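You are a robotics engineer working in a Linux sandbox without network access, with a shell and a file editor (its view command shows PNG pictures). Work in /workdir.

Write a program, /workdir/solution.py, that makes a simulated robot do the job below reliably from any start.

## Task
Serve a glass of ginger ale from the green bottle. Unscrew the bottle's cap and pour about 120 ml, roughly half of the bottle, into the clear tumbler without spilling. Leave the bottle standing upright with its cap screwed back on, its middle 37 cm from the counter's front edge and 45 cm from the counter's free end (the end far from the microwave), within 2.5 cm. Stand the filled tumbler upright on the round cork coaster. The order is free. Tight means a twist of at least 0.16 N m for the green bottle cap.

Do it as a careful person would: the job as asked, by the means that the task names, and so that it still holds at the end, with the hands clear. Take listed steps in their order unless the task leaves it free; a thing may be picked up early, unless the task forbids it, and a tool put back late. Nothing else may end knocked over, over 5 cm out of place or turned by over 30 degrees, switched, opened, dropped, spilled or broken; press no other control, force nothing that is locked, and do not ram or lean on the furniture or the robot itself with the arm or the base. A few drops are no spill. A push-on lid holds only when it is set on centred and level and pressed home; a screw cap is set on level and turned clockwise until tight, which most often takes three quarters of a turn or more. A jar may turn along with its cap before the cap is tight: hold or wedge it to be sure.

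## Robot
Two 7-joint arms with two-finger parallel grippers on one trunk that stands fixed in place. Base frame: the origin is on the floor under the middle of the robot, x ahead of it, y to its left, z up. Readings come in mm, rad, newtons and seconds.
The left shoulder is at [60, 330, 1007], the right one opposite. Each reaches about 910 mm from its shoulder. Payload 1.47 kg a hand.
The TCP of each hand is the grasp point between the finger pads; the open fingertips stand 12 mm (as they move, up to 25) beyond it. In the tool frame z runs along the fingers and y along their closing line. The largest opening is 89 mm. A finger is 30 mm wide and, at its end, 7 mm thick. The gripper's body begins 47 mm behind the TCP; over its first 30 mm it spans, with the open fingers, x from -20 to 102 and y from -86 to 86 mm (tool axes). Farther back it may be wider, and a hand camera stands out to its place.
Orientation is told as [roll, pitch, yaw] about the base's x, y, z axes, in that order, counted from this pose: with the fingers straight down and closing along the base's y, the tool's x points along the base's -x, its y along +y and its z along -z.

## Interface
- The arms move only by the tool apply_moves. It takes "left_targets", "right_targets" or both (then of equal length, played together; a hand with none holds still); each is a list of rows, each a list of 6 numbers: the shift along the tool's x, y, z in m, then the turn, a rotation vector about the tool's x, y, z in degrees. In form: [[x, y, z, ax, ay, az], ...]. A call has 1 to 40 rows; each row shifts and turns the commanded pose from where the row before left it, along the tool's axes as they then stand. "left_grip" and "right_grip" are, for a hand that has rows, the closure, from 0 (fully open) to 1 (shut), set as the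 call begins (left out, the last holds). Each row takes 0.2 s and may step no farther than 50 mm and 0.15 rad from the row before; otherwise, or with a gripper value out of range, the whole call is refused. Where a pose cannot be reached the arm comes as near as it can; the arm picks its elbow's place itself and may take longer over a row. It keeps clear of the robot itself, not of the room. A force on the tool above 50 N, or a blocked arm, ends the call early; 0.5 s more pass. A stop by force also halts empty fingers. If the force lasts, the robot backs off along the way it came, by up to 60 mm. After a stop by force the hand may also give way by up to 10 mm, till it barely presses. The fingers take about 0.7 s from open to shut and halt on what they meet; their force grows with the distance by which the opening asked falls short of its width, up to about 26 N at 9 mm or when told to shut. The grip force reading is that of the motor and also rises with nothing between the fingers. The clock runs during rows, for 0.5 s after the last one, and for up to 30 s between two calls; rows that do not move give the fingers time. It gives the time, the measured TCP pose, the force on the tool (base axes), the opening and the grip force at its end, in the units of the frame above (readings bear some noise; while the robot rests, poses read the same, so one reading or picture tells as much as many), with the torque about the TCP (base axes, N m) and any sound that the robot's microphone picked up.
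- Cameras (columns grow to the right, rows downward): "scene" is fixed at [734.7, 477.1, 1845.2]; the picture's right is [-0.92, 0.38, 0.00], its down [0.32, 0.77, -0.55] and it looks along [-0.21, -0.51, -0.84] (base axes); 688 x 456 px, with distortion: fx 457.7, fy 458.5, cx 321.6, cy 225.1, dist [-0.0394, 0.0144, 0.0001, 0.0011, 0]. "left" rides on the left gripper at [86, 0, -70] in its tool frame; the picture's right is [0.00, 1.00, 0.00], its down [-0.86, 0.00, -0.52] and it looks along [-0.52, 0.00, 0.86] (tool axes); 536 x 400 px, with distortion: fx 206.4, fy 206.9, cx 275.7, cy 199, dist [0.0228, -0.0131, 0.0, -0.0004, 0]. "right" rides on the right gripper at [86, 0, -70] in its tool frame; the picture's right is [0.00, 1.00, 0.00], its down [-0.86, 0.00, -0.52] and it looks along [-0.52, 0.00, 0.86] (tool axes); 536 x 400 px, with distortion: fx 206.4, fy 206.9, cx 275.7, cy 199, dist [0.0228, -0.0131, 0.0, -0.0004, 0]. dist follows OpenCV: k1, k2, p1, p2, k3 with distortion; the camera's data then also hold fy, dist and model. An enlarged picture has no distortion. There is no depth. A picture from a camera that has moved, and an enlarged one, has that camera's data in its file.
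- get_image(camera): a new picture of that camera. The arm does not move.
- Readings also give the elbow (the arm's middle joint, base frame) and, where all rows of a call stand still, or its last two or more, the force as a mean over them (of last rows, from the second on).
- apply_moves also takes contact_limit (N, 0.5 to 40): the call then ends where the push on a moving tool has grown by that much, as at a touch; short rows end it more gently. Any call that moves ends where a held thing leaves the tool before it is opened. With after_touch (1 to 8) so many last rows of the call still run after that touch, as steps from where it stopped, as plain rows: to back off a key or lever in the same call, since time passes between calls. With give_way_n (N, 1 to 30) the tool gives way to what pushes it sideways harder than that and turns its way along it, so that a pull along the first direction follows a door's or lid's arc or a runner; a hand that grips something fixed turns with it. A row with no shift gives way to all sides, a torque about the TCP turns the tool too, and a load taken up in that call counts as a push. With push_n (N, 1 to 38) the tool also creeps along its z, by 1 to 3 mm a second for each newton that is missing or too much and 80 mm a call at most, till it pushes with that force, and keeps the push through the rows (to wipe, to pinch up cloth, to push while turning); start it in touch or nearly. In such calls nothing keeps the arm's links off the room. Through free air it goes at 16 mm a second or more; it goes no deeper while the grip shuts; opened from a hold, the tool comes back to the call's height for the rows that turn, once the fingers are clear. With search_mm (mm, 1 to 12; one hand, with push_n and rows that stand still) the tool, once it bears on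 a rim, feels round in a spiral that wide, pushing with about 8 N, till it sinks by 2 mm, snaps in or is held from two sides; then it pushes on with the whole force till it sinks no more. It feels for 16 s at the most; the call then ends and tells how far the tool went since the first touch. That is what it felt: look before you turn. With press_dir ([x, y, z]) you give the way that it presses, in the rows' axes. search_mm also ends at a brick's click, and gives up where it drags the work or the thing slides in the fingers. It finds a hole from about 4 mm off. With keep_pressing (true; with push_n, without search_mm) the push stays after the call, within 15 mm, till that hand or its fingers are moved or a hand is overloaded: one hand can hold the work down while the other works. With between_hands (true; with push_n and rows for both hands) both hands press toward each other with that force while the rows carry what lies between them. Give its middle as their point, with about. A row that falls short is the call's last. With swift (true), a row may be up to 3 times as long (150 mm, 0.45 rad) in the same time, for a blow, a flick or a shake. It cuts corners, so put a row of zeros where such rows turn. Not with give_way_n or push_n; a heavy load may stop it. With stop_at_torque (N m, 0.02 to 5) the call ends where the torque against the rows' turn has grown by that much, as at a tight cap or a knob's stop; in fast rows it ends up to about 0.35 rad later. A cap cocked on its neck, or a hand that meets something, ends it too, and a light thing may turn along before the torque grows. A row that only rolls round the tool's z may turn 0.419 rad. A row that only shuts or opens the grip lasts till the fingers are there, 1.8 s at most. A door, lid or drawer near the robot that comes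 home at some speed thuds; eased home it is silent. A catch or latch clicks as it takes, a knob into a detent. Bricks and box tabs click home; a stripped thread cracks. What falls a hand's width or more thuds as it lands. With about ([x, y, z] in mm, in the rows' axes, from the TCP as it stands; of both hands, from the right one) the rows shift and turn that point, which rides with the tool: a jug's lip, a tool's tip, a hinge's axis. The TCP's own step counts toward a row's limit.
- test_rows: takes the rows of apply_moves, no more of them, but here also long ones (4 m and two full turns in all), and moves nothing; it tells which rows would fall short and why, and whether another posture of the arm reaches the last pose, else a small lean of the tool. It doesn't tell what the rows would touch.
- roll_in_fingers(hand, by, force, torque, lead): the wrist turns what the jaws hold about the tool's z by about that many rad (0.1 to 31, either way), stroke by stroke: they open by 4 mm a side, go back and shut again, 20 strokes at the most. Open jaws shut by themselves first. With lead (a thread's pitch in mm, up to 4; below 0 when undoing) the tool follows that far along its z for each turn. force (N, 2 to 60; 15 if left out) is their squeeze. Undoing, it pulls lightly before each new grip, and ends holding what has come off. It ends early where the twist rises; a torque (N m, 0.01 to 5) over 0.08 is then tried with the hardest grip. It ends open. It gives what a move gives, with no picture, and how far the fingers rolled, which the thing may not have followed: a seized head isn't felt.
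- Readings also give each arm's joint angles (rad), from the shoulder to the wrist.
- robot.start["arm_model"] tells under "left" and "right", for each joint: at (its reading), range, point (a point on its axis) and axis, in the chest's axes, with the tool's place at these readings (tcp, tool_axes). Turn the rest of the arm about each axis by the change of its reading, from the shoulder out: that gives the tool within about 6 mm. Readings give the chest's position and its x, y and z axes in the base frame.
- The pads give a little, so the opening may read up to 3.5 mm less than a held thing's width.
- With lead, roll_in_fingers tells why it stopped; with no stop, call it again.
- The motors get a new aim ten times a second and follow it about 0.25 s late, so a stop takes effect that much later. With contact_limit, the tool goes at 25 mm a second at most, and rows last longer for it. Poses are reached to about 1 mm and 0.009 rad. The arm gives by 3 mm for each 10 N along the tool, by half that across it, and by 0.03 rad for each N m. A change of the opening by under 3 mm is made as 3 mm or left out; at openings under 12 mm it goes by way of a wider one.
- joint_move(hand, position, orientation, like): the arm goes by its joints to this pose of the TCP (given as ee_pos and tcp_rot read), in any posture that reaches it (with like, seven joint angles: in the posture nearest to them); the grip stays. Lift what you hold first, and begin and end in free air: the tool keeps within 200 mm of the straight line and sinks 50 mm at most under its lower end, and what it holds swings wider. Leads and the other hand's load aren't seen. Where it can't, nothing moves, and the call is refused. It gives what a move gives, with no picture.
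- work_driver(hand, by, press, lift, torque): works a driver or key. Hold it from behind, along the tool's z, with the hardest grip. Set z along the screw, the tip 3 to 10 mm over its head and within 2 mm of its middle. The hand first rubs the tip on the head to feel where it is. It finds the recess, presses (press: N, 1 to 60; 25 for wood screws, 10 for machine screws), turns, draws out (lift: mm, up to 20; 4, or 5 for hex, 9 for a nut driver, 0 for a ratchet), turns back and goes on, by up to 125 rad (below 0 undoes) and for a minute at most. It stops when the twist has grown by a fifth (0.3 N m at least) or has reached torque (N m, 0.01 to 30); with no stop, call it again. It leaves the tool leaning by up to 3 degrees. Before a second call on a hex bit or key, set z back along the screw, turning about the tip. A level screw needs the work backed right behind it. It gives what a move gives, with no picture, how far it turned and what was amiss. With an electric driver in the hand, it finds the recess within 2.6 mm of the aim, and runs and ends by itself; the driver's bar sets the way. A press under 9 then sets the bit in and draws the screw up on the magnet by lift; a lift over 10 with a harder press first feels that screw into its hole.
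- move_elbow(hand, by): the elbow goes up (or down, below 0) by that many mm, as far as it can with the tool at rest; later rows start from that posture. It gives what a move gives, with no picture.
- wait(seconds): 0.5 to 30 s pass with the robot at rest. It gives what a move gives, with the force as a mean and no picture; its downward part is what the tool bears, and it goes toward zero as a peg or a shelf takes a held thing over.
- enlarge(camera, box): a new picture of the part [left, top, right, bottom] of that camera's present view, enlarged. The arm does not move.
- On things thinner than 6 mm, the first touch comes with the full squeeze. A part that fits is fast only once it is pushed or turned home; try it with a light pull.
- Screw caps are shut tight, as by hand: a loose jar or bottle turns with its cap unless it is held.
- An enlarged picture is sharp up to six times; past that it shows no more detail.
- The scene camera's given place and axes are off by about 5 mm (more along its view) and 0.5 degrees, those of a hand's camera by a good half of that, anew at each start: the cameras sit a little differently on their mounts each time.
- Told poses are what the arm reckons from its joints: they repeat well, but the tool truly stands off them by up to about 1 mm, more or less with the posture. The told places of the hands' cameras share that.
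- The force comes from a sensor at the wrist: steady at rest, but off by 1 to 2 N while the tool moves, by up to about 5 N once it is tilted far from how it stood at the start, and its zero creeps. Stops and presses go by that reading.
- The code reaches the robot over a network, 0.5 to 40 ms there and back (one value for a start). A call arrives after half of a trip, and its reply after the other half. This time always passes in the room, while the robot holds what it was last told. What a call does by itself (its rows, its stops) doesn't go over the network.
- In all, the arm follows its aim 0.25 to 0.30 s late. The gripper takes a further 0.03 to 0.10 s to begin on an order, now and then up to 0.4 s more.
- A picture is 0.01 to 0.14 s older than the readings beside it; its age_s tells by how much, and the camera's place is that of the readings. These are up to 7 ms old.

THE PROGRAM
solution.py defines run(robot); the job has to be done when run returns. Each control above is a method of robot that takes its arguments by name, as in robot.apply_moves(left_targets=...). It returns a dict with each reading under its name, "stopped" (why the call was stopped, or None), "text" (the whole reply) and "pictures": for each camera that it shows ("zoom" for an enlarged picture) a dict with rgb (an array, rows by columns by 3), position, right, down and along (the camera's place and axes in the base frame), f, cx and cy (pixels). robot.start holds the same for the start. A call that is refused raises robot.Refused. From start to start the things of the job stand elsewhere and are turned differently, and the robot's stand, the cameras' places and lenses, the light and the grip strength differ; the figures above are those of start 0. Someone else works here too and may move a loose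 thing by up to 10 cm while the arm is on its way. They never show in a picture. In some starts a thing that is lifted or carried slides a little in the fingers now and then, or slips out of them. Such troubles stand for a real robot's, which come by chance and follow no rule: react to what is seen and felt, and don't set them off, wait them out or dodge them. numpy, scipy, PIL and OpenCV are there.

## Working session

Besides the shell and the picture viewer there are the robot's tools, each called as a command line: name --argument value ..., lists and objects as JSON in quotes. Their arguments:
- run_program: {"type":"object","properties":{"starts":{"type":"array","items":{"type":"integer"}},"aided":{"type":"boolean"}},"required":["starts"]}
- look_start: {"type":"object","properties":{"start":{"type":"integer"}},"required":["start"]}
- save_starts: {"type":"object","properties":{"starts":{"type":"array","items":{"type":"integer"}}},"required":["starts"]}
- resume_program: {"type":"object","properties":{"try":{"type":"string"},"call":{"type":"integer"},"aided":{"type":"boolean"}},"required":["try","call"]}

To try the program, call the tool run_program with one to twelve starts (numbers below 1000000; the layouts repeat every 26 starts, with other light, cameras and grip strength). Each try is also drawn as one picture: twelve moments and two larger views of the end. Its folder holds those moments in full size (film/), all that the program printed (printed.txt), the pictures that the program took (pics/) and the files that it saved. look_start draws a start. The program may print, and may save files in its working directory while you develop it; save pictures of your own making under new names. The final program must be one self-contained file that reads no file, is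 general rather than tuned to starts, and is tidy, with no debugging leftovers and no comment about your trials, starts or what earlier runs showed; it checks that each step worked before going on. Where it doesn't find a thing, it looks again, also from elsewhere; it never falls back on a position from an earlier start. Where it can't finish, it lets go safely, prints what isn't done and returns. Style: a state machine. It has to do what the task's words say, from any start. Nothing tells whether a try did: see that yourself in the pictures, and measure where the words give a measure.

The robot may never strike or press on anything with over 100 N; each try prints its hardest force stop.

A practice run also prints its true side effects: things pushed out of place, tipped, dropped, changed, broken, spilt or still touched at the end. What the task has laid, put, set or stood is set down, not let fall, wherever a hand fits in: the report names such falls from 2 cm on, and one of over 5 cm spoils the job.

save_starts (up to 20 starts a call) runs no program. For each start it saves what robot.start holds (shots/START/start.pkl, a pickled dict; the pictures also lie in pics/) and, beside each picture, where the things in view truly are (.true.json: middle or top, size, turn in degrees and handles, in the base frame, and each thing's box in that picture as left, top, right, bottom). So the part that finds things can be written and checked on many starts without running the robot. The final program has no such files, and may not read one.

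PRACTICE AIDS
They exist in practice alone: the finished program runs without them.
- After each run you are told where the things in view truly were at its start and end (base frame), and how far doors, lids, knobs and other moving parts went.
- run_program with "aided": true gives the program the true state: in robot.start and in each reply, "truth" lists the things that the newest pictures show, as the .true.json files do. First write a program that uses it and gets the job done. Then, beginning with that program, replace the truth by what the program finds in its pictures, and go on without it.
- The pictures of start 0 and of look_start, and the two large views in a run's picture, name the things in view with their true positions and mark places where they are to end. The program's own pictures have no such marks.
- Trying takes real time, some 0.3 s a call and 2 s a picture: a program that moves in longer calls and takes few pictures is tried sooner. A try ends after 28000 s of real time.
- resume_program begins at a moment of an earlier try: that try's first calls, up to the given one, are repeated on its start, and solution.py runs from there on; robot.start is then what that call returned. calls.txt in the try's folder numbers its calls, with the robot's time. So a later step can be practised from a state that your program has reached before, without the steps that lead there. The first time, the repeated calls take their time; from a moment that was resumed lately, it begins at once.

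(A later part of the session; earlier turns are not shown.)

```bash
cd /workdir/dev; sed -n 24,92p ../runs/025_start69/log.txt | cut -c1-250; sed -n 126,170p ../runs/025_start69/log.txt | cut -c1-200
```

```text
#157 t=318.9 (3s) apply_moves {'left_targets': 1, 'left_grip': 0.48} | l p[536.2, 196.4, 952.8] w46.4 F[0.02, -0.29, 0.58] T[0.03, 0.02, -0.01] q[0.57, 0.1, -0.31, 1.97, 0.03, 1.08, -0.35]  ["left joints allow a turn about the tool's z of: [2.618, -3
#158 t=320.3 (4s) apply_moves {'left_targets': 4} | l p[536.3, 196.6, 952.9] w46.4 F[0.0, -0.1, 0.6] T[0.02, 0.0, -0.04] q[0.61, 0.1, -0.35, 1.97, 0.04, 1.08, 1.22]  ["left joints allow a turn about the tool's z of: [4.189, -1.745]"]
#159 t=321.9 (5s) apply_moves {'left_targets': 1, 'left_grip': 1.0} | l p[536.2, 196.6, 952.8] w30.4 F[0.05, -0.18, 0.65] T[0.03, 0.0, -0.03] q[0.61, 0.1, -0.35, 1.97, 0.04, 1.08, 1.22]  ["left joints allow a turn about the tool's z of: [4.189, -1.74
      truth green bottle cap [536. 197. 933.] {'yaw': 127.0, 'tilt': 1, 'foot_top_z': [925.0, 941.0]}
#160 t=325.0 (12s) apply_moves {'left_targets': 40} | l p[532.1, 188.5, 1118.9] w0.0 F[0.1, -0.3, 0.3] T[0.04, 0.02, -0.03] q[0.59, 0.07, -0.32, 1.52, 0.02, 1.55, 1.08] STOP stopped in row 14 (left hand): the held thing left the tool; the commanded p
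      truth green bottle cap [648. 320. 953.] {'yaw': 121.0, 'tilt': 67, 'foot_top_z': [930.0, 975.0]}
  !! #160 recap TROUBLE the left hand was stopped on its way
recap: the left hand was stopped on its way
===== recover
#161 t=326.2 (4s) apply_moves {'left_targets': 1, 'left_grip': 0.48} | l p[532.2, 188.7, 1118.8] w46.0 F[0.03, -0.17, 0.43] T[0.02, -0.02, -0.03] q[0.59, 0.07, -0.32, 1.52, 0.02, 1.55, 1.08]  ["left joints allow a turn about the tool's z of: [4.014, 
      truth green bottle cap [671. 346. 932.] {'yaw': 177.0, 'tilt': 180, 'foot_top_z': [925.0, 940.0]}
#162 t=327.0 (3s) apply_moves {'left_targets': 1} | l p[532.1, 188.6, 1150.3] w46.0 F[-0.1, -0.3, 0.2] T[0.05, -0.01, -0.03] q[0.58, 0.1, -0.32, 1.4, 0.03, 1.65, 1.07]  ["left joints allow a turn about the tool's z of: [4.014, -1.92]"]
#163 t=328.2 (3s) apply_moves {'left_targets': 1, 'left_grip': 0.0} | l p[532.3, 188.9, 1150.8] w88.8 F[0.11, -0.39, 0.4] T[0.06, 0.01, -0.03] q[0.58, 0.1, -0.32, 1.39, 0.03, 1.65, 1.07]  ["left joints allow a turn about the tool's z of: [4.014, -1.9
#164 t=329.2 (6s) apply_moves {'right_targets': 3, 'contact_limit': 3.5} | r p[462.1, 63.1, 986.7] w52.0 F[-0.2, -0.5, 1.3] T[-0.15, 0.02, -0.04] q[0.03, 0.17, 0.43, 2.31, 1.92, 1.12, -2.54] STOP stopped in row 2 (right hand): the force on the tool c
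#165 t=330.2 (4s) wait {'seconds': 0.5} | l p[532.3, 188.9, 1150.8] w88.8 F[0.17, -0.39, 0.4] T[0.08, 0.04, -0.03] q[0.58, 0.1, -0.32, 1.39, 0.03, 1.65, 1.07] | r p[462.1, 63.1, 986.7] w52.0 F[0.08, -0.55, 1.34] T[-0.13, 0.0, 0.0] q[0.03, 0.17, 0.43,
#166 t=331.4 (3s) apply_moves {'right_targets': 1, 'right_grip': 0.0} | r p[462.1, 63.1, 986.7] w88.8 F[-0.06, -0.56, 1.19] T[-0.14, 0.02, -0.02] q[0.03, 0.17, 0.43, 2.31, 1.92, 1.12, -2.54]  ["right joints allow a turn about the tool's z of: [5.585,
#167 t=332.6 (4s) apply_moves {'right_targets': 3} | r p[453.8, -16.2, 992.8] w88.8 F[-0.1, -0.7, 1.1] T[-0.14, 0.03, -0.02] q[-0.08, 0.04, 0.32, 2.44, 1.78, 1.29, -2.5]  ["right joints allow a turn about the tool's z of: [5.411, -0.524]"]
#168 t=334.0 (5s) apply_moves {'right_targets': 4} | r p[454.7, -16.2, 1151.4] w88.8 F[0.1, -0.8, 1.1] T[-0.15, 0.02, 0.02] q[-0.08, -0.27, 0.29, 2.32, 1.7, 1.3, -2.06]  ["right joints allow a turn about the tool's z of: [5.061, -0.873]"]
#169 t=334.0 (2s) enlarge {'camera': 'right', 'box': [174, 217, 376, 368]}  
      find bottle 1 [([463.0, 63.2, 925.4], 2.82)]
#170 t=334.0 (2s) enlarge {'camera': 'left', 'box': [326, 123, 451, 216]}  
      find coaster 1 [([622.2, 37.6, 925.4], 1.75)]
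#171 t=334.0 (2s) enlarge {'camera': 'left', 'box': [335, 133, 495, 252]}  
      find tumbler 1 [([620.9, 34.5, 931.4], 1.65), ([620.9, 34.5, 931.4], 1.65), ([639.7, 30.5, 931.4], 0.47), ([601.2, 25.5, 931.4], 0.42)]
#172 t=334.0 (3s) enlarge {'camera': 'left', 'box': [230, 112, 321, 179]}  
      find cap 1 [([485.4, 141.8, 925.4], 0.0), ([485.4, 143.8, 925.4], 0.0), ([485.4, 145.8, 925.4], 0.0)]
#173 t=334.0 (4s) enlarge {'camera': 'right', 'box': [262, 212, 351, 279]}  
      find cap 1 [([485.4, 161.6, 925.4], 0.0), ([485.4, 161.8, 925.4], 0.0), ([485.4, 160.2, 925.4], 0.0)]
#174 t=334.0 (5s) enlarge {'camera': 'left', 'box': [127, 9, 424, 231]}  
      find cap 1 [([426.4, 48.6, 925.4], 0.0), ([426.4, 48.8, 925.4], 0.0), ([426.4, 50.8, 925.4], 0.0)]
#175 t=334.0 (3s) enlarge {'camera': 'right', 'box': [222, 196, 397, 326]}  
      find cap 1 [([426.4, 66.6, 925.4], 0.0), ([426.4, 66.8, 925.4], 0.0), ([426.4, 67.0, 925.4], 0.0)]
#176 t=341.6 (8s) joint_move {'hand': 'left', 'like': [0.63, -0.49, -0.35, 1.77, -0.17, 1.84, -1.3]} | l p[369.6, 310.3, 1205.0] w88.8 F[0.1, -0.4, 0.4] T[0.05, 0.0, -0.03] q[0.61, -0.49, -0.35, 1.77, -0.16, 1.83, -1.31]  
#177 t=344.7 (6s) joint_move {'hand': 'right', 'like': [0.63, -0.49, -0.35, 1.77, -0.17, 1.84, -1.3]} | r p[370.3, -310.3, 1205.4] w88.8 F[-0.4, -0.4, 0.2] T[0.05, -0.08, -0.01] q[0.61, -0.49, -0.34, 1.77, -0.16, 1.83, -1.31]  
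#178 t=344.7 (2s) get_image {'camera': 'left'}  
#179 t=344.7 (1s) get_image {'camera': 'right'}  
#180 t=347.6 (8s) apply_moves {'left_targets': 11, 'right_targets': 11} | l p[450.3, 269.9, 1175.2] w88.8 F[0.0, -0.5, 0.1] T[0.09, 0.0, -0.02] q[0.35, -0.22, -0.16, 1.66, -0.04, 1.7, 0.19] | r p[450.3, -270.2, 1174.3] w88.8 F[-0.8, -0.6, 0.4] T[0.07
#181 t=347.6 (2s) get_image {'camera': 'left'}  
#182 t=347.6 (2s) get_image {'camera': 'right'}  
#183 t=349.7 (4s) apply_moves {'left_targets': 6, 'right_targets': 6} | l p[570.0, 290.4, 1165.2] w88.8 F[-0.8, -0.6, 0.3] T[0.06, -0.08, 0.03] q[0.27, -0.39, -0.15, 2.17, -0.23, 0.63, 0.25] | r p[570.0, -290.0, 1165.4] w88.8 F[-1.0, -0.8, 0.5] T[0.0
#184 t=349.7 (2s) get_image {'camera': 'left'}  
#185 t=349.7 (1s) get_image {'camera': 'right'}  
#186 t=351.3 (4s) apply_moves {'left_targets': 4, 'right_targets': 4} | l p[560.6, 469.6, 1175.2] w88.8 F[-1.0, -0.1, 0.4] T[0.0, -0.09, -0.03] q[0.23, -0.4, -0.44, 2.12, -0.18, 0.65, 0.02] | r p[559.0, -469.8, 1175.7] w88.8 F[-1.2, -0.4, 0.4] T[0.03
#187 t=351.3 (1s) get_image {'camera': 'left'}  
#188 t=351.3 (1s) get_image {'camera': 'right'}  
      find cap 8 [([672.4, 345.7, 925.4], 1.58), ([462.7, 42.3, 925.4], 0.06), ([1021.3, 716.3, 925.4], 0.0)]
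#189 t=368.7 (48s) apply_moves {'left_targets': 4, 'right_targets': 4} | l p[569.9, 289.1, 1164.4] w88.8 F[-1.1, -0.1, 0.4] T[0.0, -0.09, -0.03] q[0.28, -0.39, -0.15, 2.17, -0.24, 0.63, 0.25] | r p[571.4, -289.6, 1164.1] w88.8 F[-1.1, -0.5, 0.4] T[0.
#190 t=368.7 (2s) enlarge {'camera': 'left', 'box': [196, 152, 285, 218]}  
      find cap 1 [([671.8, 344.5, 925.4], 1.75)]
===== decide
   errand ('bottle', array([460.,  60., 925.]), namespace(hand='right', grip=Grip(height=61.0, pitch=5.0, width=52.0, cost=0.0), first=np.float64(52.139532613382244), last=np.float64(64.29644116055033), via=array([574.89, -37.97, 925.21]), posture=ar
   serving namespace(hand='right', grip=Grip(height=61.0, pitch=5.0, width=52.0, cost=0.0), station=array([461.3 ,  62.2 , 925.43]), first=np.float64(84.31960159983723), yaw=np.float64(84.0), posture=array([-0.15, -0.28,  0.36,  2.33,  1.72,  1.32, -
   resting (array([537.26, 197.52, 925.43]), array([ 499.76,  130.02, 1117.91]), np.float64(6.378938379652384))
===== prepare
   errand ('bottle', array([460.,  60., 925.]), namespace(hand='right', grip=Grip(height=61.0, pitch=5.0, width=52.0, cost=0.0), first=np.float64(52.139532613382244), last=np.float64(64.29644116055033), via=array([574.89, -37.97, 925.21]), posture=ar
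   serving namespace(hand='right', grip=Grip(height=61.0, pitch=5.0, width=52.0, cost=0.0), station=array([462.95,  63.16, 925.43]), first=np.float64(84.31702473433725), yaw=None, posture=array([-0.15, -0.28,  0.36,  2.33,  1.72,  1.32, -2.06]), held
   resting (array([537.95, 198.16, 925.43]), array([ 500.45,  130.66, 1118.13]), np.float64(4.249679096653987))
===== right_cap
#191 t=380.6 (33s) joint_move {'hand': 'right', 'like': [0.27, -0.41, -0.58, 1.63, -0.23, 1.86, 0.19]} | r p[350.7, -520.9, 1215.1] w88.8 F[-0.6, -0.5, 0.3] T[0.06, -0.09, -0.01] q[0.24, -0.4, -0.56, 1.63, -0.22, 1.85, 0.18]  
#192 t=382.8 (4s) joint_move {'hand': 'left', 'like': [0.27, -0.41, -0.58, 1.63, -0.23, 1.86, 0.19]} | l p[349.5, 520.2, 1214.6] w88.8 F[0.1, -0.1, 0.3] T[0.02, 0.01, -0.04] q[0.24, -0.41, -0.56, 1.64, -0.22, 1.85, 0.18]  
#193 t=385.7 (6s) joint_move {'hand': 'left', 'like': [0.43, 0.36, -1.02, 1.55, 1.35, 1.57, -1.76]} | l p[664.3, 358.0, 1152.5] w88.8 F[-1.3, 0.4, 0.8] T[0.08, -0.03, 0.08] q[0.38, 0.34, -0.95, 1.54, 1.32, 1.55, -1.75]  
#194 t=387.1 (4s) apply_moves {'left_targets': 4, 'left_grip': 0.48} | l p[664.4, 357.9, 1002.0] w45.6 F[-1.5, 0.4, 0.5] T[0.05, -0.06, 0.1] q[0.36, 0.46, -0.88, 1.79, 1.45, 1.43, -2.07]  ["left joints allow a turn about the tool's z of: [0.873, -5.0
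#195 t=387.1 (1s) enlarge {'camera': 'left', 'box': [197, 211, 357, 331]}  
      find cap 1 [([670.4, 347.1, 925.4], 1.76)]
#196 t=387.1 (2s) enlarge {'camera': 'left', 'box': [224, 232, 329, 310]}  
      attitude (array([670.63, 347.33, 925.43]), array([-0., -0., -1.])) hollow 0.557
  !! #196 right_cap TROUBLE the cap lies otherwise than was thought
right_cap: the cap lies otherwise than was thought
===== recover
      truth green bottle cap [672. 345. 933.] {'yaw': 178.0, 'tilt': 179, 'foot_top_z': [925.0, 940.0]}
#214 t=419.4 (16s) apply_moves {'left_targets': 18} | l p[486.6, 229.2, 969.7] w30.0 F[0.2, 0.3, 0.9] T[0.01, -0.05, -0.01] q[0.12, 0.24, -0.05, 1.74, 0.3, 1.61, 0.53]  ["left joints allow a turn abou
      truth green bottle cap [469. 219. 953.] {'yaw': 121.0, 'tilt': 90, 'foot_top_z': [932.0, 974.0]}
#215 t=421.2 (6s) apply_moves {'left_targets': 7, 'contact_limit': 2.5} | l p[486.8, 229.4, 957.1] w30.0 F[0.3, 0.1, 1.3] T[0.03, -0.05, -0.02] q[0.12, 0.25, -0.05, 1.76, 0.3, 1.58, 0.52] STOP stopped
      truth green bottle cap [469. 219. 940.] {'yaw': 121.0, 'tilt': 90, 'foot_top_z': [919.0, 961.0]}
#216 t=422.2 (3s) apply_moves {'left_targets': 1, 'left_grip': 0.48} | l p[486.8, 229.4, 957.0] w46.0 F[0.1, 0.15, 1.0] T[0.05, -0.07, -0.02] q[0.12, 0.25, -0.05, 1.76, 0.3, 1.58, 0.52]  ["left joints
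#217 t=423.4 (3s) apply_moves {'left_targets': 3} | l p[486.9, 229.2, 1006.8] w46.0 F[-0.1, 0.2, 0.6] T[0.01, -0.07, -0.01] q[0.11, 0.22, -0.05, 1.66, 0.3, 1.71, 0.56]  ["left joints allow a turn abou
#218 t=423.4 (2s) enlarge {'camera': 'left', 'box': [207, 123, 342, 223]}  
      find cap 1 [([469.3, 217.3, 925.0], 1.79)]
#219 t=423.4 (2s) enlarge {'camera': 'left', 'box': [228, 143, 327, 217]}  
      attitude (array([469.58, 217.53, 925.  ]), array([-0.87, -0.5 , -0.  ])) hollow 0.398
#220 t=426.9 (8s) apply_moves {'left_targets': 4} | l p[486.7, 229.7, 1150.4] w46.0 F[0.1, 0.3, 1.1] T[0.02, -0.06, -0.01] q[0.08, 0.29, -0.05, 1.15, 0.34, 2.13, 0.68]  ["left joints allow a turn abou
#221 t=428.1 (3s) apply_moves {'left_targets': 1, 'left_grip': 0.0} | l p[486.9, 229.7, 1150.3] w88.8 F[-0.01, 0.2, 0.95] T[0.02, -0.05, -0.02] q[0.08, 0.3, -0.05, 1.14, 0.34, 2.13, 0.68]  ["left join
===== decide
   errand ('bottle', array([460.,  60., 925.]), namespace(hand='right', grip=Grip(height=61.0, pitch=5.0, width=52.0, cost=0.0), first=np.float64(52.139532613382244), last=np.float64(64.29644116055033
   serving namespace(hand='right', grip=Grip(height=61.0, pitch=5.0, width=52.0, cost=0.0), station=array([462.51,  62.51, 925.43]), first=np.float64(84.30089036241017), yaw=None, posture=array([-0.15
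   resting (array([537.51, 197.51, 925.43]), array([ 500.01,  130.01, 1118.13]), np.float64(4.203000978629564))
===== prepare
   errand ('bottle', array([460.,  60., 925.]), namespace(hand='right', grip=Grip(height=61.0, pitch=5.0, width=52.0, cost=0.0), first=np.float64(52.139532613382244), last=np.float64(64.29644116055033
   serving namespace(hand='right', grip=Grip(height=61.0, pitch=5.0, width=52.0, cost=0.0), station=array([462.51,  62.51, 925.43]), first=np.float64(84.30089036241017), yaw=None, posture=array([-0.15
   resting (array([537.51, 197.51, 925.43]), array([ 500.01,  130.01, 1118.13]), np.float64(4.203000978629564))
===== right_cap
#222 t=441.3 (34s) joint_move {'hand': 'right', 'like': [0.27, -0.41, -0.58, 1.63, -0.23, 1.86, 0.19]} | r p[350.3, -520.1, 1215.2] w88.8 F[-0.7, -0.6, 0.4] T[0.08, -0.12, -0.01] q[0.23, -0.4, -0.56, 
#223 t=445.3 (10s) joint_move {'hand': 'left', 'like': [-0.08, -0.52, 0.45, 2.09, -0.19, 1.19, -2.22]} | l p[453.6, 207.7, 1155.4] w88.8 F[-0.4, 0.3, 0.6] T[-0.05, 0.0, -0.08] q[-0.04, -0.51, 0.42, 2.
#224 t=446.7 (4s) apply_moves {'left_targets': 4, 'left_grip': 0.48} | l p[451.0, 206.6, 1005.6] w46.4 F[-0.5, 0.0, 0.4] T[-0.04, -0.04, -0.06] q[-0.05, -0.5, 0.49, 2.49, -0.26, 0.8, -2.04]  ["left jo
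#225 t=446.7 (1s) enlarge {'camera': 'left', 'box': [211, 128, 342, 226]}  
      find cap 1 [([472.1, 220.9, 925.0], 1.8)]
#226 t=446.7 (2s) enlarge {'camera': 'left', 'box': [230, 150, 326, 221]}  
      attitude (array([472.06, 220.93, 925.  ]), array([-0.87, -0.5 , -0.  ])) hollow -0.017
#227 t=449.5 (5s) apply_moves {'left_targets': 1} | l p[455.9, 211.7, 985.7] w46.4 F[-0.3, 0.2, 0.3] T[-0.04, -0.01, -0.06] q[-0.07, -0.47, 0.5, 2.52, -0.3, 0.73, -2.01]  ["left joints allow a turn ab
#228 t=451.4 (5s) apply_moves {'left_targets': 7, 'contact_limit': 3.0} | l p[455.5, 211.7, 955.2] w46.0 F[-0.5, 0.4, 0.6] T[-0.07, -0.03, -0.08] q[-0.1, -0.42, 0.54, 2.57, -0.35, 0.65, -1.94]  ["left
#229 t=453.0 (4s) apply_moves {'left_targets': 1, 'left_grip': 1.0} | l p[455.7, 211.9, 955.3] w30.0 F[-0.43, 0.28, 0.64] T[-0.06, -0.03, -0.07] q[-0.1, -0.42, 0.53, 2.57, -0.35, 0.65, -1.94]  ["left 
      truth green bottle cap [469. 220. 942.] {'yaw': 119.0, 'tilt': 89, 'foot_top_z': [922.0, 961.0]}
#230 t=457.0 (11s) apply_moves {'left_targets': 17} | l p[541.5, 212.2, 965.1] w30.0 F[-1.0, 0.6, 1.4] T[0.15, -0.1, 0.1] q[-0.22, 0.37, 0.06, 1.8, 0.89, 1.57, -2.28]  ["left joints allow a turn about
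      truth green bottle cap [537. 199. 949.] {'yaw': 98.0, 'tilt': 1, 'foot_top_z': [941.0, 957.0]}
#231 t=459.1 (7s) apply_moves {'left_targets': 7, 'contact_limit': 2.5} | l p[541.4, 212.1, 950.3] w30.0 F[-0.7, 0.3, 2.0] T[0.16, -0.1, 0.11] q[-0.22, 0.39, 0.06, 1.81, 0.89, 1.55, -2.31] STOP stoppe
      truth green bottle cap [537. 199. 934.] {'yaw': 98.0, 'tilt': 1, 'foot_top_z': [926.0, 942.0]}
#232 t=460.1 (3s) apply_moves {'left_targets': 1, 'left_grip': 0.48} | l p[541.3, 212.1, 950.2] w46.0 F[-1.01, 0.36, 1.52] T[0.17, -0.11, 0.11] q[-0.22, 0.39, 0.06, 1.81, 0.89, 1.55, -2.31]  ["left jo
      truth green bottle cap [537. 199. 932.] {'yaw': 98.0, 'tilt': 0, 'foot_top_z': [925.0, 940.0]}
#233 t=461.3 (2s) apply_moves {'left_targets': 3} | l p[541.7, 212.7, 1000.3] w46.0 F[-0.9, 0.5, 1.0] T[0.11, -0.08, 0.09] q[-0.23, 0.33, 0.07, 1.76, 0.89, 1.62, -2.22]  ["left joints allow a turn abo
#234 t=461.3 (1s) enlarge {'camera': 'left', 'box': [195, 209, 357, 330]}  
      find cap 1 [([537.4, 200.3, 925.4], 1.74)]
#235 t=461.3 (3s) enlarge {'camera': 'left', 'box': [225, 230, 330, 308]}  
      attitude (array([537.39, 200.51, 925.43]), array([0., 0., 1.])) hollow -0.065
#236 t=464.3 (5s) apply_moves {'left_targets': 4} | l p[541.3, 212.5, 1150.8] w46.0 F[-0.8, 0.5, 1.0] T[0.12, -0.07, 0.07] q[-0.26, 0.25, 0.08, 1.48, 0.93, 1.86, -1.95]  ["left joints allow a turn abo
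```

```bash
cd /workdir/dev; cat src/b_vision.py
```

```text
# ---------------------------------------------------------------------------- vision

class View:
    """A picture with its camera.  `mount` corrects the told place: 3 shifts, 3 turns."""

    def __init__(self, camera, picture, mount, solids=()):
        self.camera, self.mount = camera, mount
        self.rgb = np.asarray(picture["rgb"], np.uint8)
        self.focal = np.array([picture["f"], picture.get("fy") or picture["f"]])
        self.middle = np.array([picture["cx"], picture["cy"]])
        self.dist = np.array(picture["dist"] if picture.get("dist") is not None else [0.0] * 5)
        self.told_place = np.array(picture["position"], float)
        axes = np.column_stack([picture["right"], picture["down"], picture["along"]])
        self.told_axes = Rotation.from_matrix(axes).as_matrix()
        self.mask(solids)

    def mask(self, solids):
        """Notes for each pixel how far the view is free of these convex clouds of points."""
        self.free = np.full(self.rgb.shape[:2], 1e5, np.float32)
        solids = [solid[self.rays(solid)[:, 2] > 8] for solid in solids]
        solids = [(self.rays(solid)[:, 2].min(), solid) for solid in solids if len(solid) > 2]
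        for depth, solid in sorted(solids, key=lambda pair: -pair[0]):
            hull = cv2.convexHull(np.clip(self.project(solid), -9999, 9999).astype(np.int32))
            cv2.fillConvexPoly(self.free, hull, float(depth))

    def without(self, solid):
        """The same view, with one more solid taken to be in the way."""
        other = copy.copy(self)
        other.mask([solid])
        other.free = np.minimum(other.free, self.free)
        return other

    def pose(self, mount=None):
        mount = self.mount if mount is None else mount
        return self.told_place + self.told_axes @ mount[:3], self.told_axes @ turn(mount[3:])

    @property
    def place(self):
        return self.pose()[0]

    def rays(self, points):
        """The points in the camera's own axes."""
        place, axes = self.pose()
        return (points - place) @ axes

    def project(self, points):
        local = self.rays(points)
        z = np.maximum(local[..., 2], 1e-3)
        x, y = local[..., 0] / z, local[..., 1] / z
        k1, k2, p1, p2, k3 = self.dist
        r2 = np.minimum(x * x + y * y, 3.0)
        gain = 1 + r2 * (k1 + r2 * (k2 + r2 * k3))
        bent = np.stack([x * gain + 2 * p1 * x * y + p2 * (r2 + 2 * x * x),
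                         y * gain + 2 * p2 * x * y + p1 * (r2 + 2 * y * y)], -1)
        return np.where(local[..., 2:] > 1, bent * self.focal + self.middle, -1e4)

    def sample(self, image, points):
        """The image's values where the points show, and whether they are in clear view."""
        pixels = np.clip(self.project(points), -1e4, 1e4).astype(np.float32)
        grid = pixels.reshape(-1, pixels.shape[-2], 2)
        values = cv2.remap(image, grid, None, cv2.INTER_LINEAR, borderMode=cv2.BORDER_REPLICATE)
        shape = pixels.shape[:-1]
        free = cv2.remap(self.free, grid, None, cv2.INTER_NEAREST).reshape(shape)
        return values.reshape(shape + image.shape[2:]), free > np.abs(self.rays(points)[..., 2])

    def shows(self, points):
        """The share of the points that are in clear view."""
        return self.sample(self.free, np.atleast_2d(points))[1].mean()

    def pixel_mm(self, point):
        return max(self.rays(point)[2], 1.0) / self.focal[0]

    def grey(self):
        return np.log(self.rgb.astype(np.float32).mean(2) + 12)

    def green(self):
        """1 on green things, 0 on the rest."""
        r, g, b = np.moveaxis(self.rgb.astype(np.float32), 2, 0)
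        return np.clip(((g - np.maximum(r, b)) / (g + 20) - 0.05) / 0.2, 0, 1)

    def glow(self):
        """How bright a green it is: the cap and its ring stand out from the clear plastic."""
        r, g, b = np.moveaxis(self.rgb.astype(np.float32), 2, 0)
        return np.maximum(g - np.maximum(r, b), 0) / 60

    def cork(self):
        """1 on cork, 0 on the counter."""
        r, g, b = np.moveaxis(blur(self.rgb.astype(np.float32), 0.8), 2, 0)
        return np.clip((np.minimum(2 * (g - b), 2 * r - g - b) / (r + 40) - 0.15) / 0.2, 0, 1)


def plan_grid(low, high, step, z):
    """Points of a level grid: x grows with the row, y with the column."""
    x, y = np.meshgrid(np.arange(low[0], high[0], step), np.arange(low[1], high[1], step),
                       indexing="ij")
    return np.stack([x, y, np.full_like(x, z)], -1).astype(np.float32)


def blur(image, sigma):
    return cv2.GaussianBlur(np.asarray(image, np.float32), (0, 0), sigma)


def peak_offset(a, b, c):
    """Where the parabola through three values at -1, 0 and 1 has its top."""
    return 0.5 * (a - c) / min(a - 2 * b + c, -1e-9)


def top_of(score):
    return np.unravel_index(np.argmax(score), score.shape)


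def peaks_of(score, count):
    peaks = np.argwhere(score == ndimage.maximum_filter(score, 15))
    return peaks[np.argsort(-score[tuple(peaks.T)])[:count]]


SURVEY_LOW, SURVEY_HIGH = np.array([200.0, -1000.0]), np.array([1100.0, 800.0])
MAP_STEP = 3.0


def texture_maps(views, z, step):
    """The views laid flat on the level z, with only their fine texture left."""
    grid = plan_grid(SURVEY_LOW, SURVEY_HIGH, step, z)
    maps = []
    for view in views:
        flat, seen = view.sample(blur(view.grey, 0.6), grid)
        maps.append((blur(flat, 1.6 / step) - blur(flat, 7.0 / step), seen))
    return grid, maps


def calibrate(views, mounts):
    """Fits the cameras' mounts and the counter's height so that its texture agrees in all views."""
    step, half, reach, level = 2.0, 14, 10, COUNTER_HEIGHT
    names = sorted(mounts)
    prior = np.concatenate([[3.5, 3.5, 8.0] + [0.006] * 3 if name == "scene" else
                            [2.0, 2.0, 4.0] + [0.0035] * 3 for name in names] + [[0.5]])
    grid, maps = texture_maps(views, level, step)
    edge = half + reach
    whole = [ndimage.minimum_filter(seen, 2 * half + 9, mode="constant") for _, seen in maps]
    ends = [[] for _ in views]
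    count = 0
    for a, b in itertools.combinations(range(len(views)), 2):
        for i, j in np.argwhere((whole[a] & whole[b])[edge:-edge:26, edge:-edge:26]) * 26 + edge:
            fit = cv2.matchTemplate(maps[b][0][i - edge:i + edge + 1, j - edge:j + edge + 1],
                                    maps[a][0][i - half:i + half + 1, j - half:j + half + 1],
                                    cv2.TM_CCOEFF_NORMED)
            u, v = top_of(fit)
            if fit[u, v] > 0.7 and 0 < min(u, v) and max(u, v) < 2 * reach:
                shift = np.array([u - reach + peak_offset(*fit[u - 1:u + 2, v]),
                                  v - reach + peak_offset(*fit[u, v - 1:v + 2]), 0.0])
                ends[a].append((count, 1, *grid[i, j]))
                ends[b].append((count, -1, *(grid[i, j] + step * shift)))
                count += 1
    if count < 60:
        raise Trouble("the counter's top does not show well enough in the pictures")
    sights = [(view, e[:, 0].astype(int), e[:, 1:2], view.rays(e[:, 2:]))
              for view, e in zip(views, map(np.array, ends)) if len(e)]

    def misfit(scaled):
        x = scaled * prior
        gaps = np.zeros((count, 2))
        for view, index, sign, rays in sights:
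            k = 6 * names.index(view.camera)
            place, axes = view.pose(x[k:k + 6])
            along = rays @ axes.T
            gaps[index] += sign * (place + along * (level + x[-1] - place[2]) / along[:, 2:])[:, :2]
        gaps /= (1 + (gaps ** 2).sum(1, keepdims=True) / 1.5 ** 2) ** 0.25
        return np.concatenate([gaps.ravel() / 2.5, scaled])

    found = least_squares(misfit, np.zeros(len(prior)), max_nfev=12).x * prior
    for k, name in enumerate(names):
        mounts[name][:] = found[6 * k:6 * k + 6]
    return level + found[-1]


def bare_top(views, z):
    """For each view, how well another one bears out its texture on the level z (-1: unseen)."""
    grid, maps = texture_maps(views, z, MAP_STEP)
    flats = [np.tanh(flat / 0.06) for flat, _ in maps]
    window = 8.0 / MAP_STEP
    power = [np.sqrt(blur(flat * flat, window)) + 0.02 for flat in flats]
    seen = [ndimage.minimum_filter(shown, 7) for _, shown in maps]
    agreement = np.full((len(views),) + grid.shape[:2], -1.0, np.float32)
    for a, b in itertools.combinations(range(len(views)), 2):
        if norm(views[a].place - views[b].place) > 120:
            match = blur(flats[a] * flats[b], window) / (power[a] * power[b])
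            match = np.where(seen[a] & seen[b], np.maximum(match, 0), -1)
            agreement[[a, b]] = np.maximum(agreement[[a, b]], match)
    return grid, agreement


def find_clutter(views, grid, agreement, corner):
    """The spots of the counter where something stands in front of its top in nearly all views.

    Far or blurred views agree less, so each spot is judged against what is usual round it.
    """
    on_top = ((grid[..., :2] > corner[:2] + 8).all(-1)
              & (grid[..., 0] < corner[0] + COUNTER_DEPTH - 10))
    hidden, count = 0.3, 0.3
    for view, agrees in zip(views, agreement):
        eye, seen = view.place, on_top & (agrees >= 0)
        usual = blur(seen * agrees ** 3, 20) / (blur(seen * agrees ** 2, 20) + 1e-6)
        covered = np.where(seen, agrees < np.clip(0.85 * usual, 0.45, 0.72), -1)
        for h in (5.0, 30.0, 55.0, 80.0):
            behind = eye + (grid + h * UP - eye) * (eye[2] - corner[2]) / (eye[2] - corner[2] - h)
            cells = np.moveaxis((behind[..., :2] - SURVEY_LOW) / MAP_STEP, -1, 0)
            value = ndimage.map_coordinates(covered, cells, order=0, cval=-1)
            hidden, count = hidden + (value > 0), count + (value >= 0)
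    return ndimage.binary_opening((hidden > 0.72 * count) & on_top, np.ones((5, 5)))


def find_edge(views, near, across, length):
    """How far the counter's edge lies across from a point near its corner.

    On lines that run along the edge, the views show the same speckles only where these lines
    lie on the counter's top.  Straight edges of other things leave no speckles on such lines.
    """
    offsets, along = np.arange(-60.0, 110.0), np.abs(np.cross(UP, across))
    band = near + offsets[:, None, None] * across + np.arange(60.0, length, 2.0)[:, None] * along
    speckles, count = [], 0
    for view in views:
        grey, seen = view.sample(view.grey, band)
        fine, coarse = (ndimage.gaussian_filter1d(grey, sigma, 1) for sigma in (0.8, 4))
        seen = ndimage.minimum_filter(seen, (5, 15))
        speckles.append(np.tanh((fine - coarse) / 0.06) * seen)
        count = count + seen
    power = np.square(speckles).sum(0)
    alike = (np.sum(speckles, 0) ** 2 - power).sum(1) / ((count - 1) * power + 1e-3).sum(1)
    edge = np.argmin(np.cumsum(alike - 0.3))
    if not 8 < edge < len(offsets) - 20:
        raise Trouble("an edge of the counter does not show")
    return offsets[edge]


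def find_corner(views, grid, agreement):
    """The corner between the counter's front edge and its free end."""
    best = agreement.max(0)[grid[:, 0, 0] < 850]
    votes = np.where(best >= 0, np.clip(best - 0.5, -0.2, 0.2), 0)
    corner = grid[top_of(votes[::-1, ::-1].cumsum(0).cumsum(1)[::-1, ::-1])].astype(float)
    for across, length in zip(np.eye(3), (1000.0, 550.0)):
        corner += find_edge(views, corner, across, length) * across
    return corner


def best_offset(score, reach, finest, axes=np.eye(3)[:2]):
    """The shift along these axes that scores best, sought from coarse to fine, and its score."""
    found, count = np.zeros(3), 21 if len(axes) < 3 else 11
    while True:
        ticks = np.linspace(-reach, reach, count)
        shifts = found + np.array(list(itertools.product(ticks, repeat=len(axes)))) @ axes
        step = ticks[1] - ticks[0]
        scores = score(shifts, step)
        found = shifts[np.argmax(scores)]
        if step <= finest:
            return found, scores.max()
        reach, count = 1.5 * step, 9


def edge_score(views, channel, outline, foot, slack=0.5):
    """Scores shifts of a thing by the step of a channel across its outline in the views.

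    outline(eye) gives points and outward normals for an eye that stands so from the foot,
    true to within slack.
    """
    parts = [(view, *outline(view.place - foot)) for view in views]

    def score(shifts, step):
        total, count = 0.0, 0.0
        for view, points, normals in parts:
            pixel = view.pixel_mm(foot + points.mean(0))
            width = max(step, 1.2 * pixel, slack)
            image = blur(getattr(view, channel), max(0.5, 0.6 * width / pixel))
            places = foot + shifts[:, None] + points
            inner, seen = view.sample(image, places - width * normals)
            outer, also = view.sample(image, places + width * normals)
            weight = (seen & also)[len(shifts) // 2] / (1 + pixel)
            total, count = total + (inner - outer) @ weight, count + weight.sum()
        return total / max(count, 5.0)
    return score


def disc_outline(radius, height):
    return lambda eye: (circle(radius) + height * UP, circle(1.0))


def ring_outline(eye):
    """The near side of the ring round the open neck; its far side shows only through the neck."""
    angles = np.linspace(-100, 100, 41)
    out = heading(bearing(eye) + angles)
    return RING_R * out + np.where(np.abs(angles) > 85, RING_TOP, RING_LOW)[:, None] * UP, out


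def silhouette(eye, parts):
    """The outline of a thing that is made up of convex clouds of points."""
    along = unit(parts[0].mean(0) - eye)
    right = unit(np.cross(along, UP + 1e-3 * heading(30.0)))
    plane = np.array([right, np.cross(along, right)])

    def flat(points):
        return (1000 * (points - eye) @ plane.T / ((points - eye) @ along)[:, None]).astype(np.float32)

    hulls = [cloud[cv2.convexHull(flat(cloud), returnPoints=False)[:, 0]] for cloud in parts]
    points, normals = [], []
    for corners in hulls:
        loop = np.vstack([corners, corners[:1]])
        way = np.concatenate([[0], np.cumsum(norm(np.diff(loop, axis=0)))])
        rim = np.column_stack([np.interp(np.arange(0, way[-1], 2.0), way, v) for v in loop.T])
        out = unit(np.cross(np.roll(rim, -1, 0) - np.roll(rim, 1, 0), rim - eye))
        others = [flat(other) for other in hulls if other is not corners]
        keep = [all(cv2.pointPolygonTest(other, spot.tolist(), False) < 0 for other in others)
                for spot in flat(rim + 2 * out)]
        points.append(rim[keep])
        normals.append(out[keep])
    return np.vstack(points), np.vstack(normals)


def lathed(profile):
    return np.vstack([circle(r) + h * UP for h, r in profile])


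def bottle_outline(eye, capped=True, lowest=-1.0):
    """The bottle's silhouette from a height up."""
    points, normals = silhouette(eye, [lathed(BOTTLE_BODY),
                                       lathed(BOTTLE_CAP if capped else BOTTLE_NECK)])
    return points[points[:, 2] > lowest], normals[points[:, 2] > lowest]


def cap_middle(axis):
    """Where the middle of the loose cap is from its foot, when its top faces along axis."""
    return (CAP_R + (CAP_H / 2 - CAP_R) * np.abs(axis[..., 2:])) * UP


def on_cap(axis, points):
    """Points given round the cap's middle with z towards its top, as they lie from its foot."""
    across = heading(bearing(axis) + 90)
    return cap_middle(axis) + points @ np.array([np.cross(across, axis), across, axis])


def cap_outline(eye, axis):
    return silhouette(eye, [on_cap(axis, lathed([(h, CAP_R + 0.4) for h in (-CAP_H / 2, CAP_H / 2)]))])


def rim_score(views, foot):
    """Scores shifts of the tumbler by the thin dark line of its rim, with the same on both sides."""
    rim = foot + TUMBLER_H * UP + circle(RIM_R, 72)

    def score(shifts, step):
        total, count = 0.0, 0.0
        for view in views:
            pixel = view.pixel_mm(rim.mean(0))
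            across = unit(np.cross(np.cross(UP, circle(1.0, 72)), rim - view.place))
            across *= max(2.3, 1.6 * pixel, 1.3 * step)
            image = blur(view.grey, max(0.4, 0.5 * step / pixel, 0.5 / pixel))
            (inner, _), (line, seen), (outer, _) = (
                view.sample(image, rim + shifts[:, None] + k * across) for k in (-1, 0, 1))
            dip = 0.25 * np.minimum(inner, outer) + 0.375 * (inner + outer) - line
            cork = [view.sample(view.cork, rim + shifts[:, None] + k * across)[0] for k in (-2, 2)]
            alike = (np.abs(cork[0] - cork[1]) < 0.4) * np.exp(-((inner - outer) / 0.4) ** 2)
            weight = seen * alike / (0.5 + pixel)
            total, count = total + (np.tanh(dip / 0.15) * weight).sum(1), count + weight.sum(1)
        return total / (count + 12.0)
    return score


def vote(views, grid, channel):
    """The mean of a channel over the views that show each spot, and how many do."""
    samples = [view.sample(getattr(view, channel), grid) for view in views]
    count = sum(seen.astype(np.float32) for _, seen in samples)
    return sum(values * seen for values, seen in samples) / (count + 0.2)


def spot_bottle(views, low, high, z):
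    """The likeliest feet for the bottle within these bounds, some way apart."""
    grid, feet = plan_grid(low, high, 3.0, z), []
    score = sum(blur(vote(views, grid + h * UP, "green"), 3.0) ** 2 * (1 if 0 < h < CAP_TOP else -0.5)
                for h in (-50, 8, 20, 85, 100, 125, 145, 180))
    while len(feet) < 4 and score.max() > 0:
        feet.append(grid[top_of(score)].astype(float))
        score[norm(grid - feet[-1]) < 50] = 0
    return feet or [at((low + high) / 2, z)]


def spot_coaster(views, low, high, z):
    grid = plan_grid(low - 90, high + 90, 3.0, z + COASTER_H)
    away = norm(plan_grid((-69, -69), (70, 70), 3.0, 0.0))
    inside, around = away < COASTER_R - 3, (away > COASTER_R + 4) & (away < COASTER_R + 19)
    kernel = inside / inside.sum() - around / around.sum()
    score = cv2.filter2D(vote(views, grid, "cork"), -1, kernel)[30:-30, 30:-30]
    return [grid[30:-30, 30:-30][top_of(score)] - COASTER_H * UP]


def spot_cap(views, low, high, z):
    """The likeliest feet for the loose cap: small patches of green."""
    grid = plan_grid(low - 30, high + 30, 2.0, z + 11)
    green = vote(views, grid, "green")
    score = (blur(green, 5.0) - blur(green, 15.0))[15:-15, 15:-15]
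    return [grid[i + 15, j + 15] - 11 * UP for i, j in peaks_of(score, 3)]


def spot_tumbler(views, low, high, z):
    """The likeliest feet for the tumbler: where thin dark lines run round a circle."""
    step, rim = 1.5, 32
    grid = plan_grid(low - rim * step, high + rim * step, step, z + TUMBLER_H)
    lines, count = np.zeros((4,) + grid.shape[:2], np.float32), 0.0
    for view in views:
        flat, seen = view.sample(view.grey, grid)
        weight = ndimage.minimum_filter(seen, 5) / (0.5 + view.rays(grid)[..., 2].clip(100)
                                                    / view.focal[0]).astype(np.float32)
        for k, (di, dj) in enumerate(((2, 0), (2, 2), (0, 2), (-2, 2))):
            one, other = np.roll(flat, (di, dj), (0, 1)), np.roll(flat, (-di, -dj), (0, 1))
            lines[k] += weight * np.tanh(((one + other) / 2 - flat) / 0.1)
        count = count + weight
    offsets = plan_grid((-rim * step,) * 2, (rim * step + 1,) * 2, step, 0.0)
    ring = np.exp(-0.5 * ((norm(offsets) - RIM_R) / 1.2) ** 2)
    octant = np.round(np.arctan2(offsets[..., 1], offsets[..., 0]) / (np.pi / 4)) % 4
    score = sum(cv2.filter2D(lines[k] / np.sqrt(count + 0.3), -1, ring * (octant == k))
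                for k in range(4))[rim:-rim, rim:-rim]
    return [grid[i + rim, j + rim] - TUMBLER_H * UP for i, j in peaks_of(score, 3)]


def fit_cap(views, foot, step):
    """The cap's foot, score and axis, trying it flat and on its side at bearings a step apart."""
    fits = []
    for axis in [UP, *heading(np.arange(0.0, 180.0, step))]:
        score = edge_score(views, "green", functools.partial(cap_outline, axis=axis), foot, 1.0)
        fits.append((*best_offset(score, 18, 0.3), axis))
    shift, score, axis = max(fits, key=lambda fit: fit[1])
    return foot + shift, score, axis


def find_thing(name, views, low, high, z, capped=True):
    """Likely feet of a thing between two corners on the level z, the best first.

    Each comes with a score, which is 1 or more where the thing plainly shows.
    """
    if name == "cap":
        fits = [(foot, fit[0] - foot, fit[1], 0.5) for foot in spot_cap(views, low, high, z)
                for fit in [fit_cap(views, foot, 30.0)]]
    elif name == "bottle":
        outline = functools.partial(bottle_outline, capped=capped)
        fits = [(foot, *best_offset(edge_score(views, "green", outline, foot, 1.5), 40, 0.3), 0.2)
                for foot in spot_bottle(views, low, high, z)]
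    elif name == "coaster":
        outline = disc_outline(COASTER_R, COASTER_H / 2)
        fits = [(foot, *best_offset(edge_score(views, "cork", outline, foot), 10, 0.3), 0.2)
                for foot in spot_coaster(views, low, high, z)]
    else:
        fits = [(foot, *best_offset(rim_score(views, foot), 5, 0.3), 0.3)
                for foot in spot_tumbler(views, low, high, z) + [at((low + high) / 2, z)]]
    return sorted(((foot + shift, score / enough) for foot, shift, score, enough in fits),
                  key=lambda fit: -fit[1])


def liquid_level(view, foot):
    """The height of the drink in the standing bottle, if it shows over the label; else None.

    The level is a line round the wall where it gets lighter at once, not by degrees as in a
    reflection.  The label's top, where it gets darker, serves as the mark to measure from.
    """
    step, angles = 0.25, np.linspace(-50, 50, 61)
    heights = np.arange(LABEL_TOP - 14, LABEL_TOP + 42, step)[:, None, None]
    around = heading(bearing(view.place - foot) + angles)
    wall = foot + heights * UP + np.interp(heights, *BOTTLE_BODY.T) * around
    grey = ndimage.uniform_filter(view.sample(blur(view.grey, 0.8), wall)[0], (2, 5))
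    under, rise, over = grey[4:-8] - grey[:-12], grey[7:-5] - grey[4:-8], grey[12:] - grey[7:-5]
    sharp = rise - 2 * np.maximum(under, 0) - 2 * np.maximum(over, 0)
    rows, lighter, darker = np.arange(16, len(rise) - 16)[:, None], -np.inf, np.inf
    for slope, bow in itertools.product(np.arange(-4, 5), np.arange(-8, 9, 2)):
        curve = slope * np.sin(np.radians(angles)) + bow * (1 - np.cos(np.radians(angles)))
        line = rows + np.round(curve).astype(int)
        lighter = np.maximum(lighter, np.percentile(np.take_along_axis(sharp, line, 0), 25, 1))
        darker = np.minimum(darker, np.percentile(np.take_along_axis(rise, line, 0), 80, 1))
    label = np.argmin(darker[:64])
    level = label + 12 + np.argmax(lighter[label + 12:])
    plain = darker[label] < -0.2 and lighter[level] > 0.025
    return LABEL_TOP + step * (level - label) if plain else None


def neck_shift(view, foot):
    """How far the open bottle's neck shows off its place, for a near eye, and the fit's score."""
    view.green = cv2.morphologyEx(view.green, cv2.MORPH_CLOSE, np.ones((15, 15)))
    outline = functools.partial(bottle_outline, capped=False, lowest=95.0)
    scale, shift = np.diag([0.4, 1.0, 1.0]), np.zeros(3)
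    for reach, axes in ((36, scale[::2]), (6, scale)):
        score = edge_score([view], "green", outline, foot + shift, 1.0)
        more, best = best_offset(score, reach, 0.4, axes)
        shift = shift + more
    return shift, best


def hollowness(view, foot, axis):
    """How much darker this end of the cap is just inside its wall than on it."""
    wall, inside = (view.sample(blur(view.grey, 1.0), foot + on_cap(axis, circle(r) + CAP_H / 2 * UP))[0]
                    for r in (CAP_R - 1.3, CAP_R - 3.7))
    return np.percentile(wall - inside, 30)


def cap_attitude(view, foot, guess):
    """The loose cap's foot and the way its top faces, from a near picture.

    Where neither of its ends faces the eye, the guess tells which is the top.
    """
    foot, _, axis = fit_cap([view], foot, 5.0)
    facing = unit(view.place - foot) @ axis
    if abs(facing) < 0.3:
        return foot, axis if axis @ guess >= 0 else -axis
    axis = axis * np.sign(facing)
    return foot, -axis if hollowness(view, foot, axis) > 0.14 else axis
```

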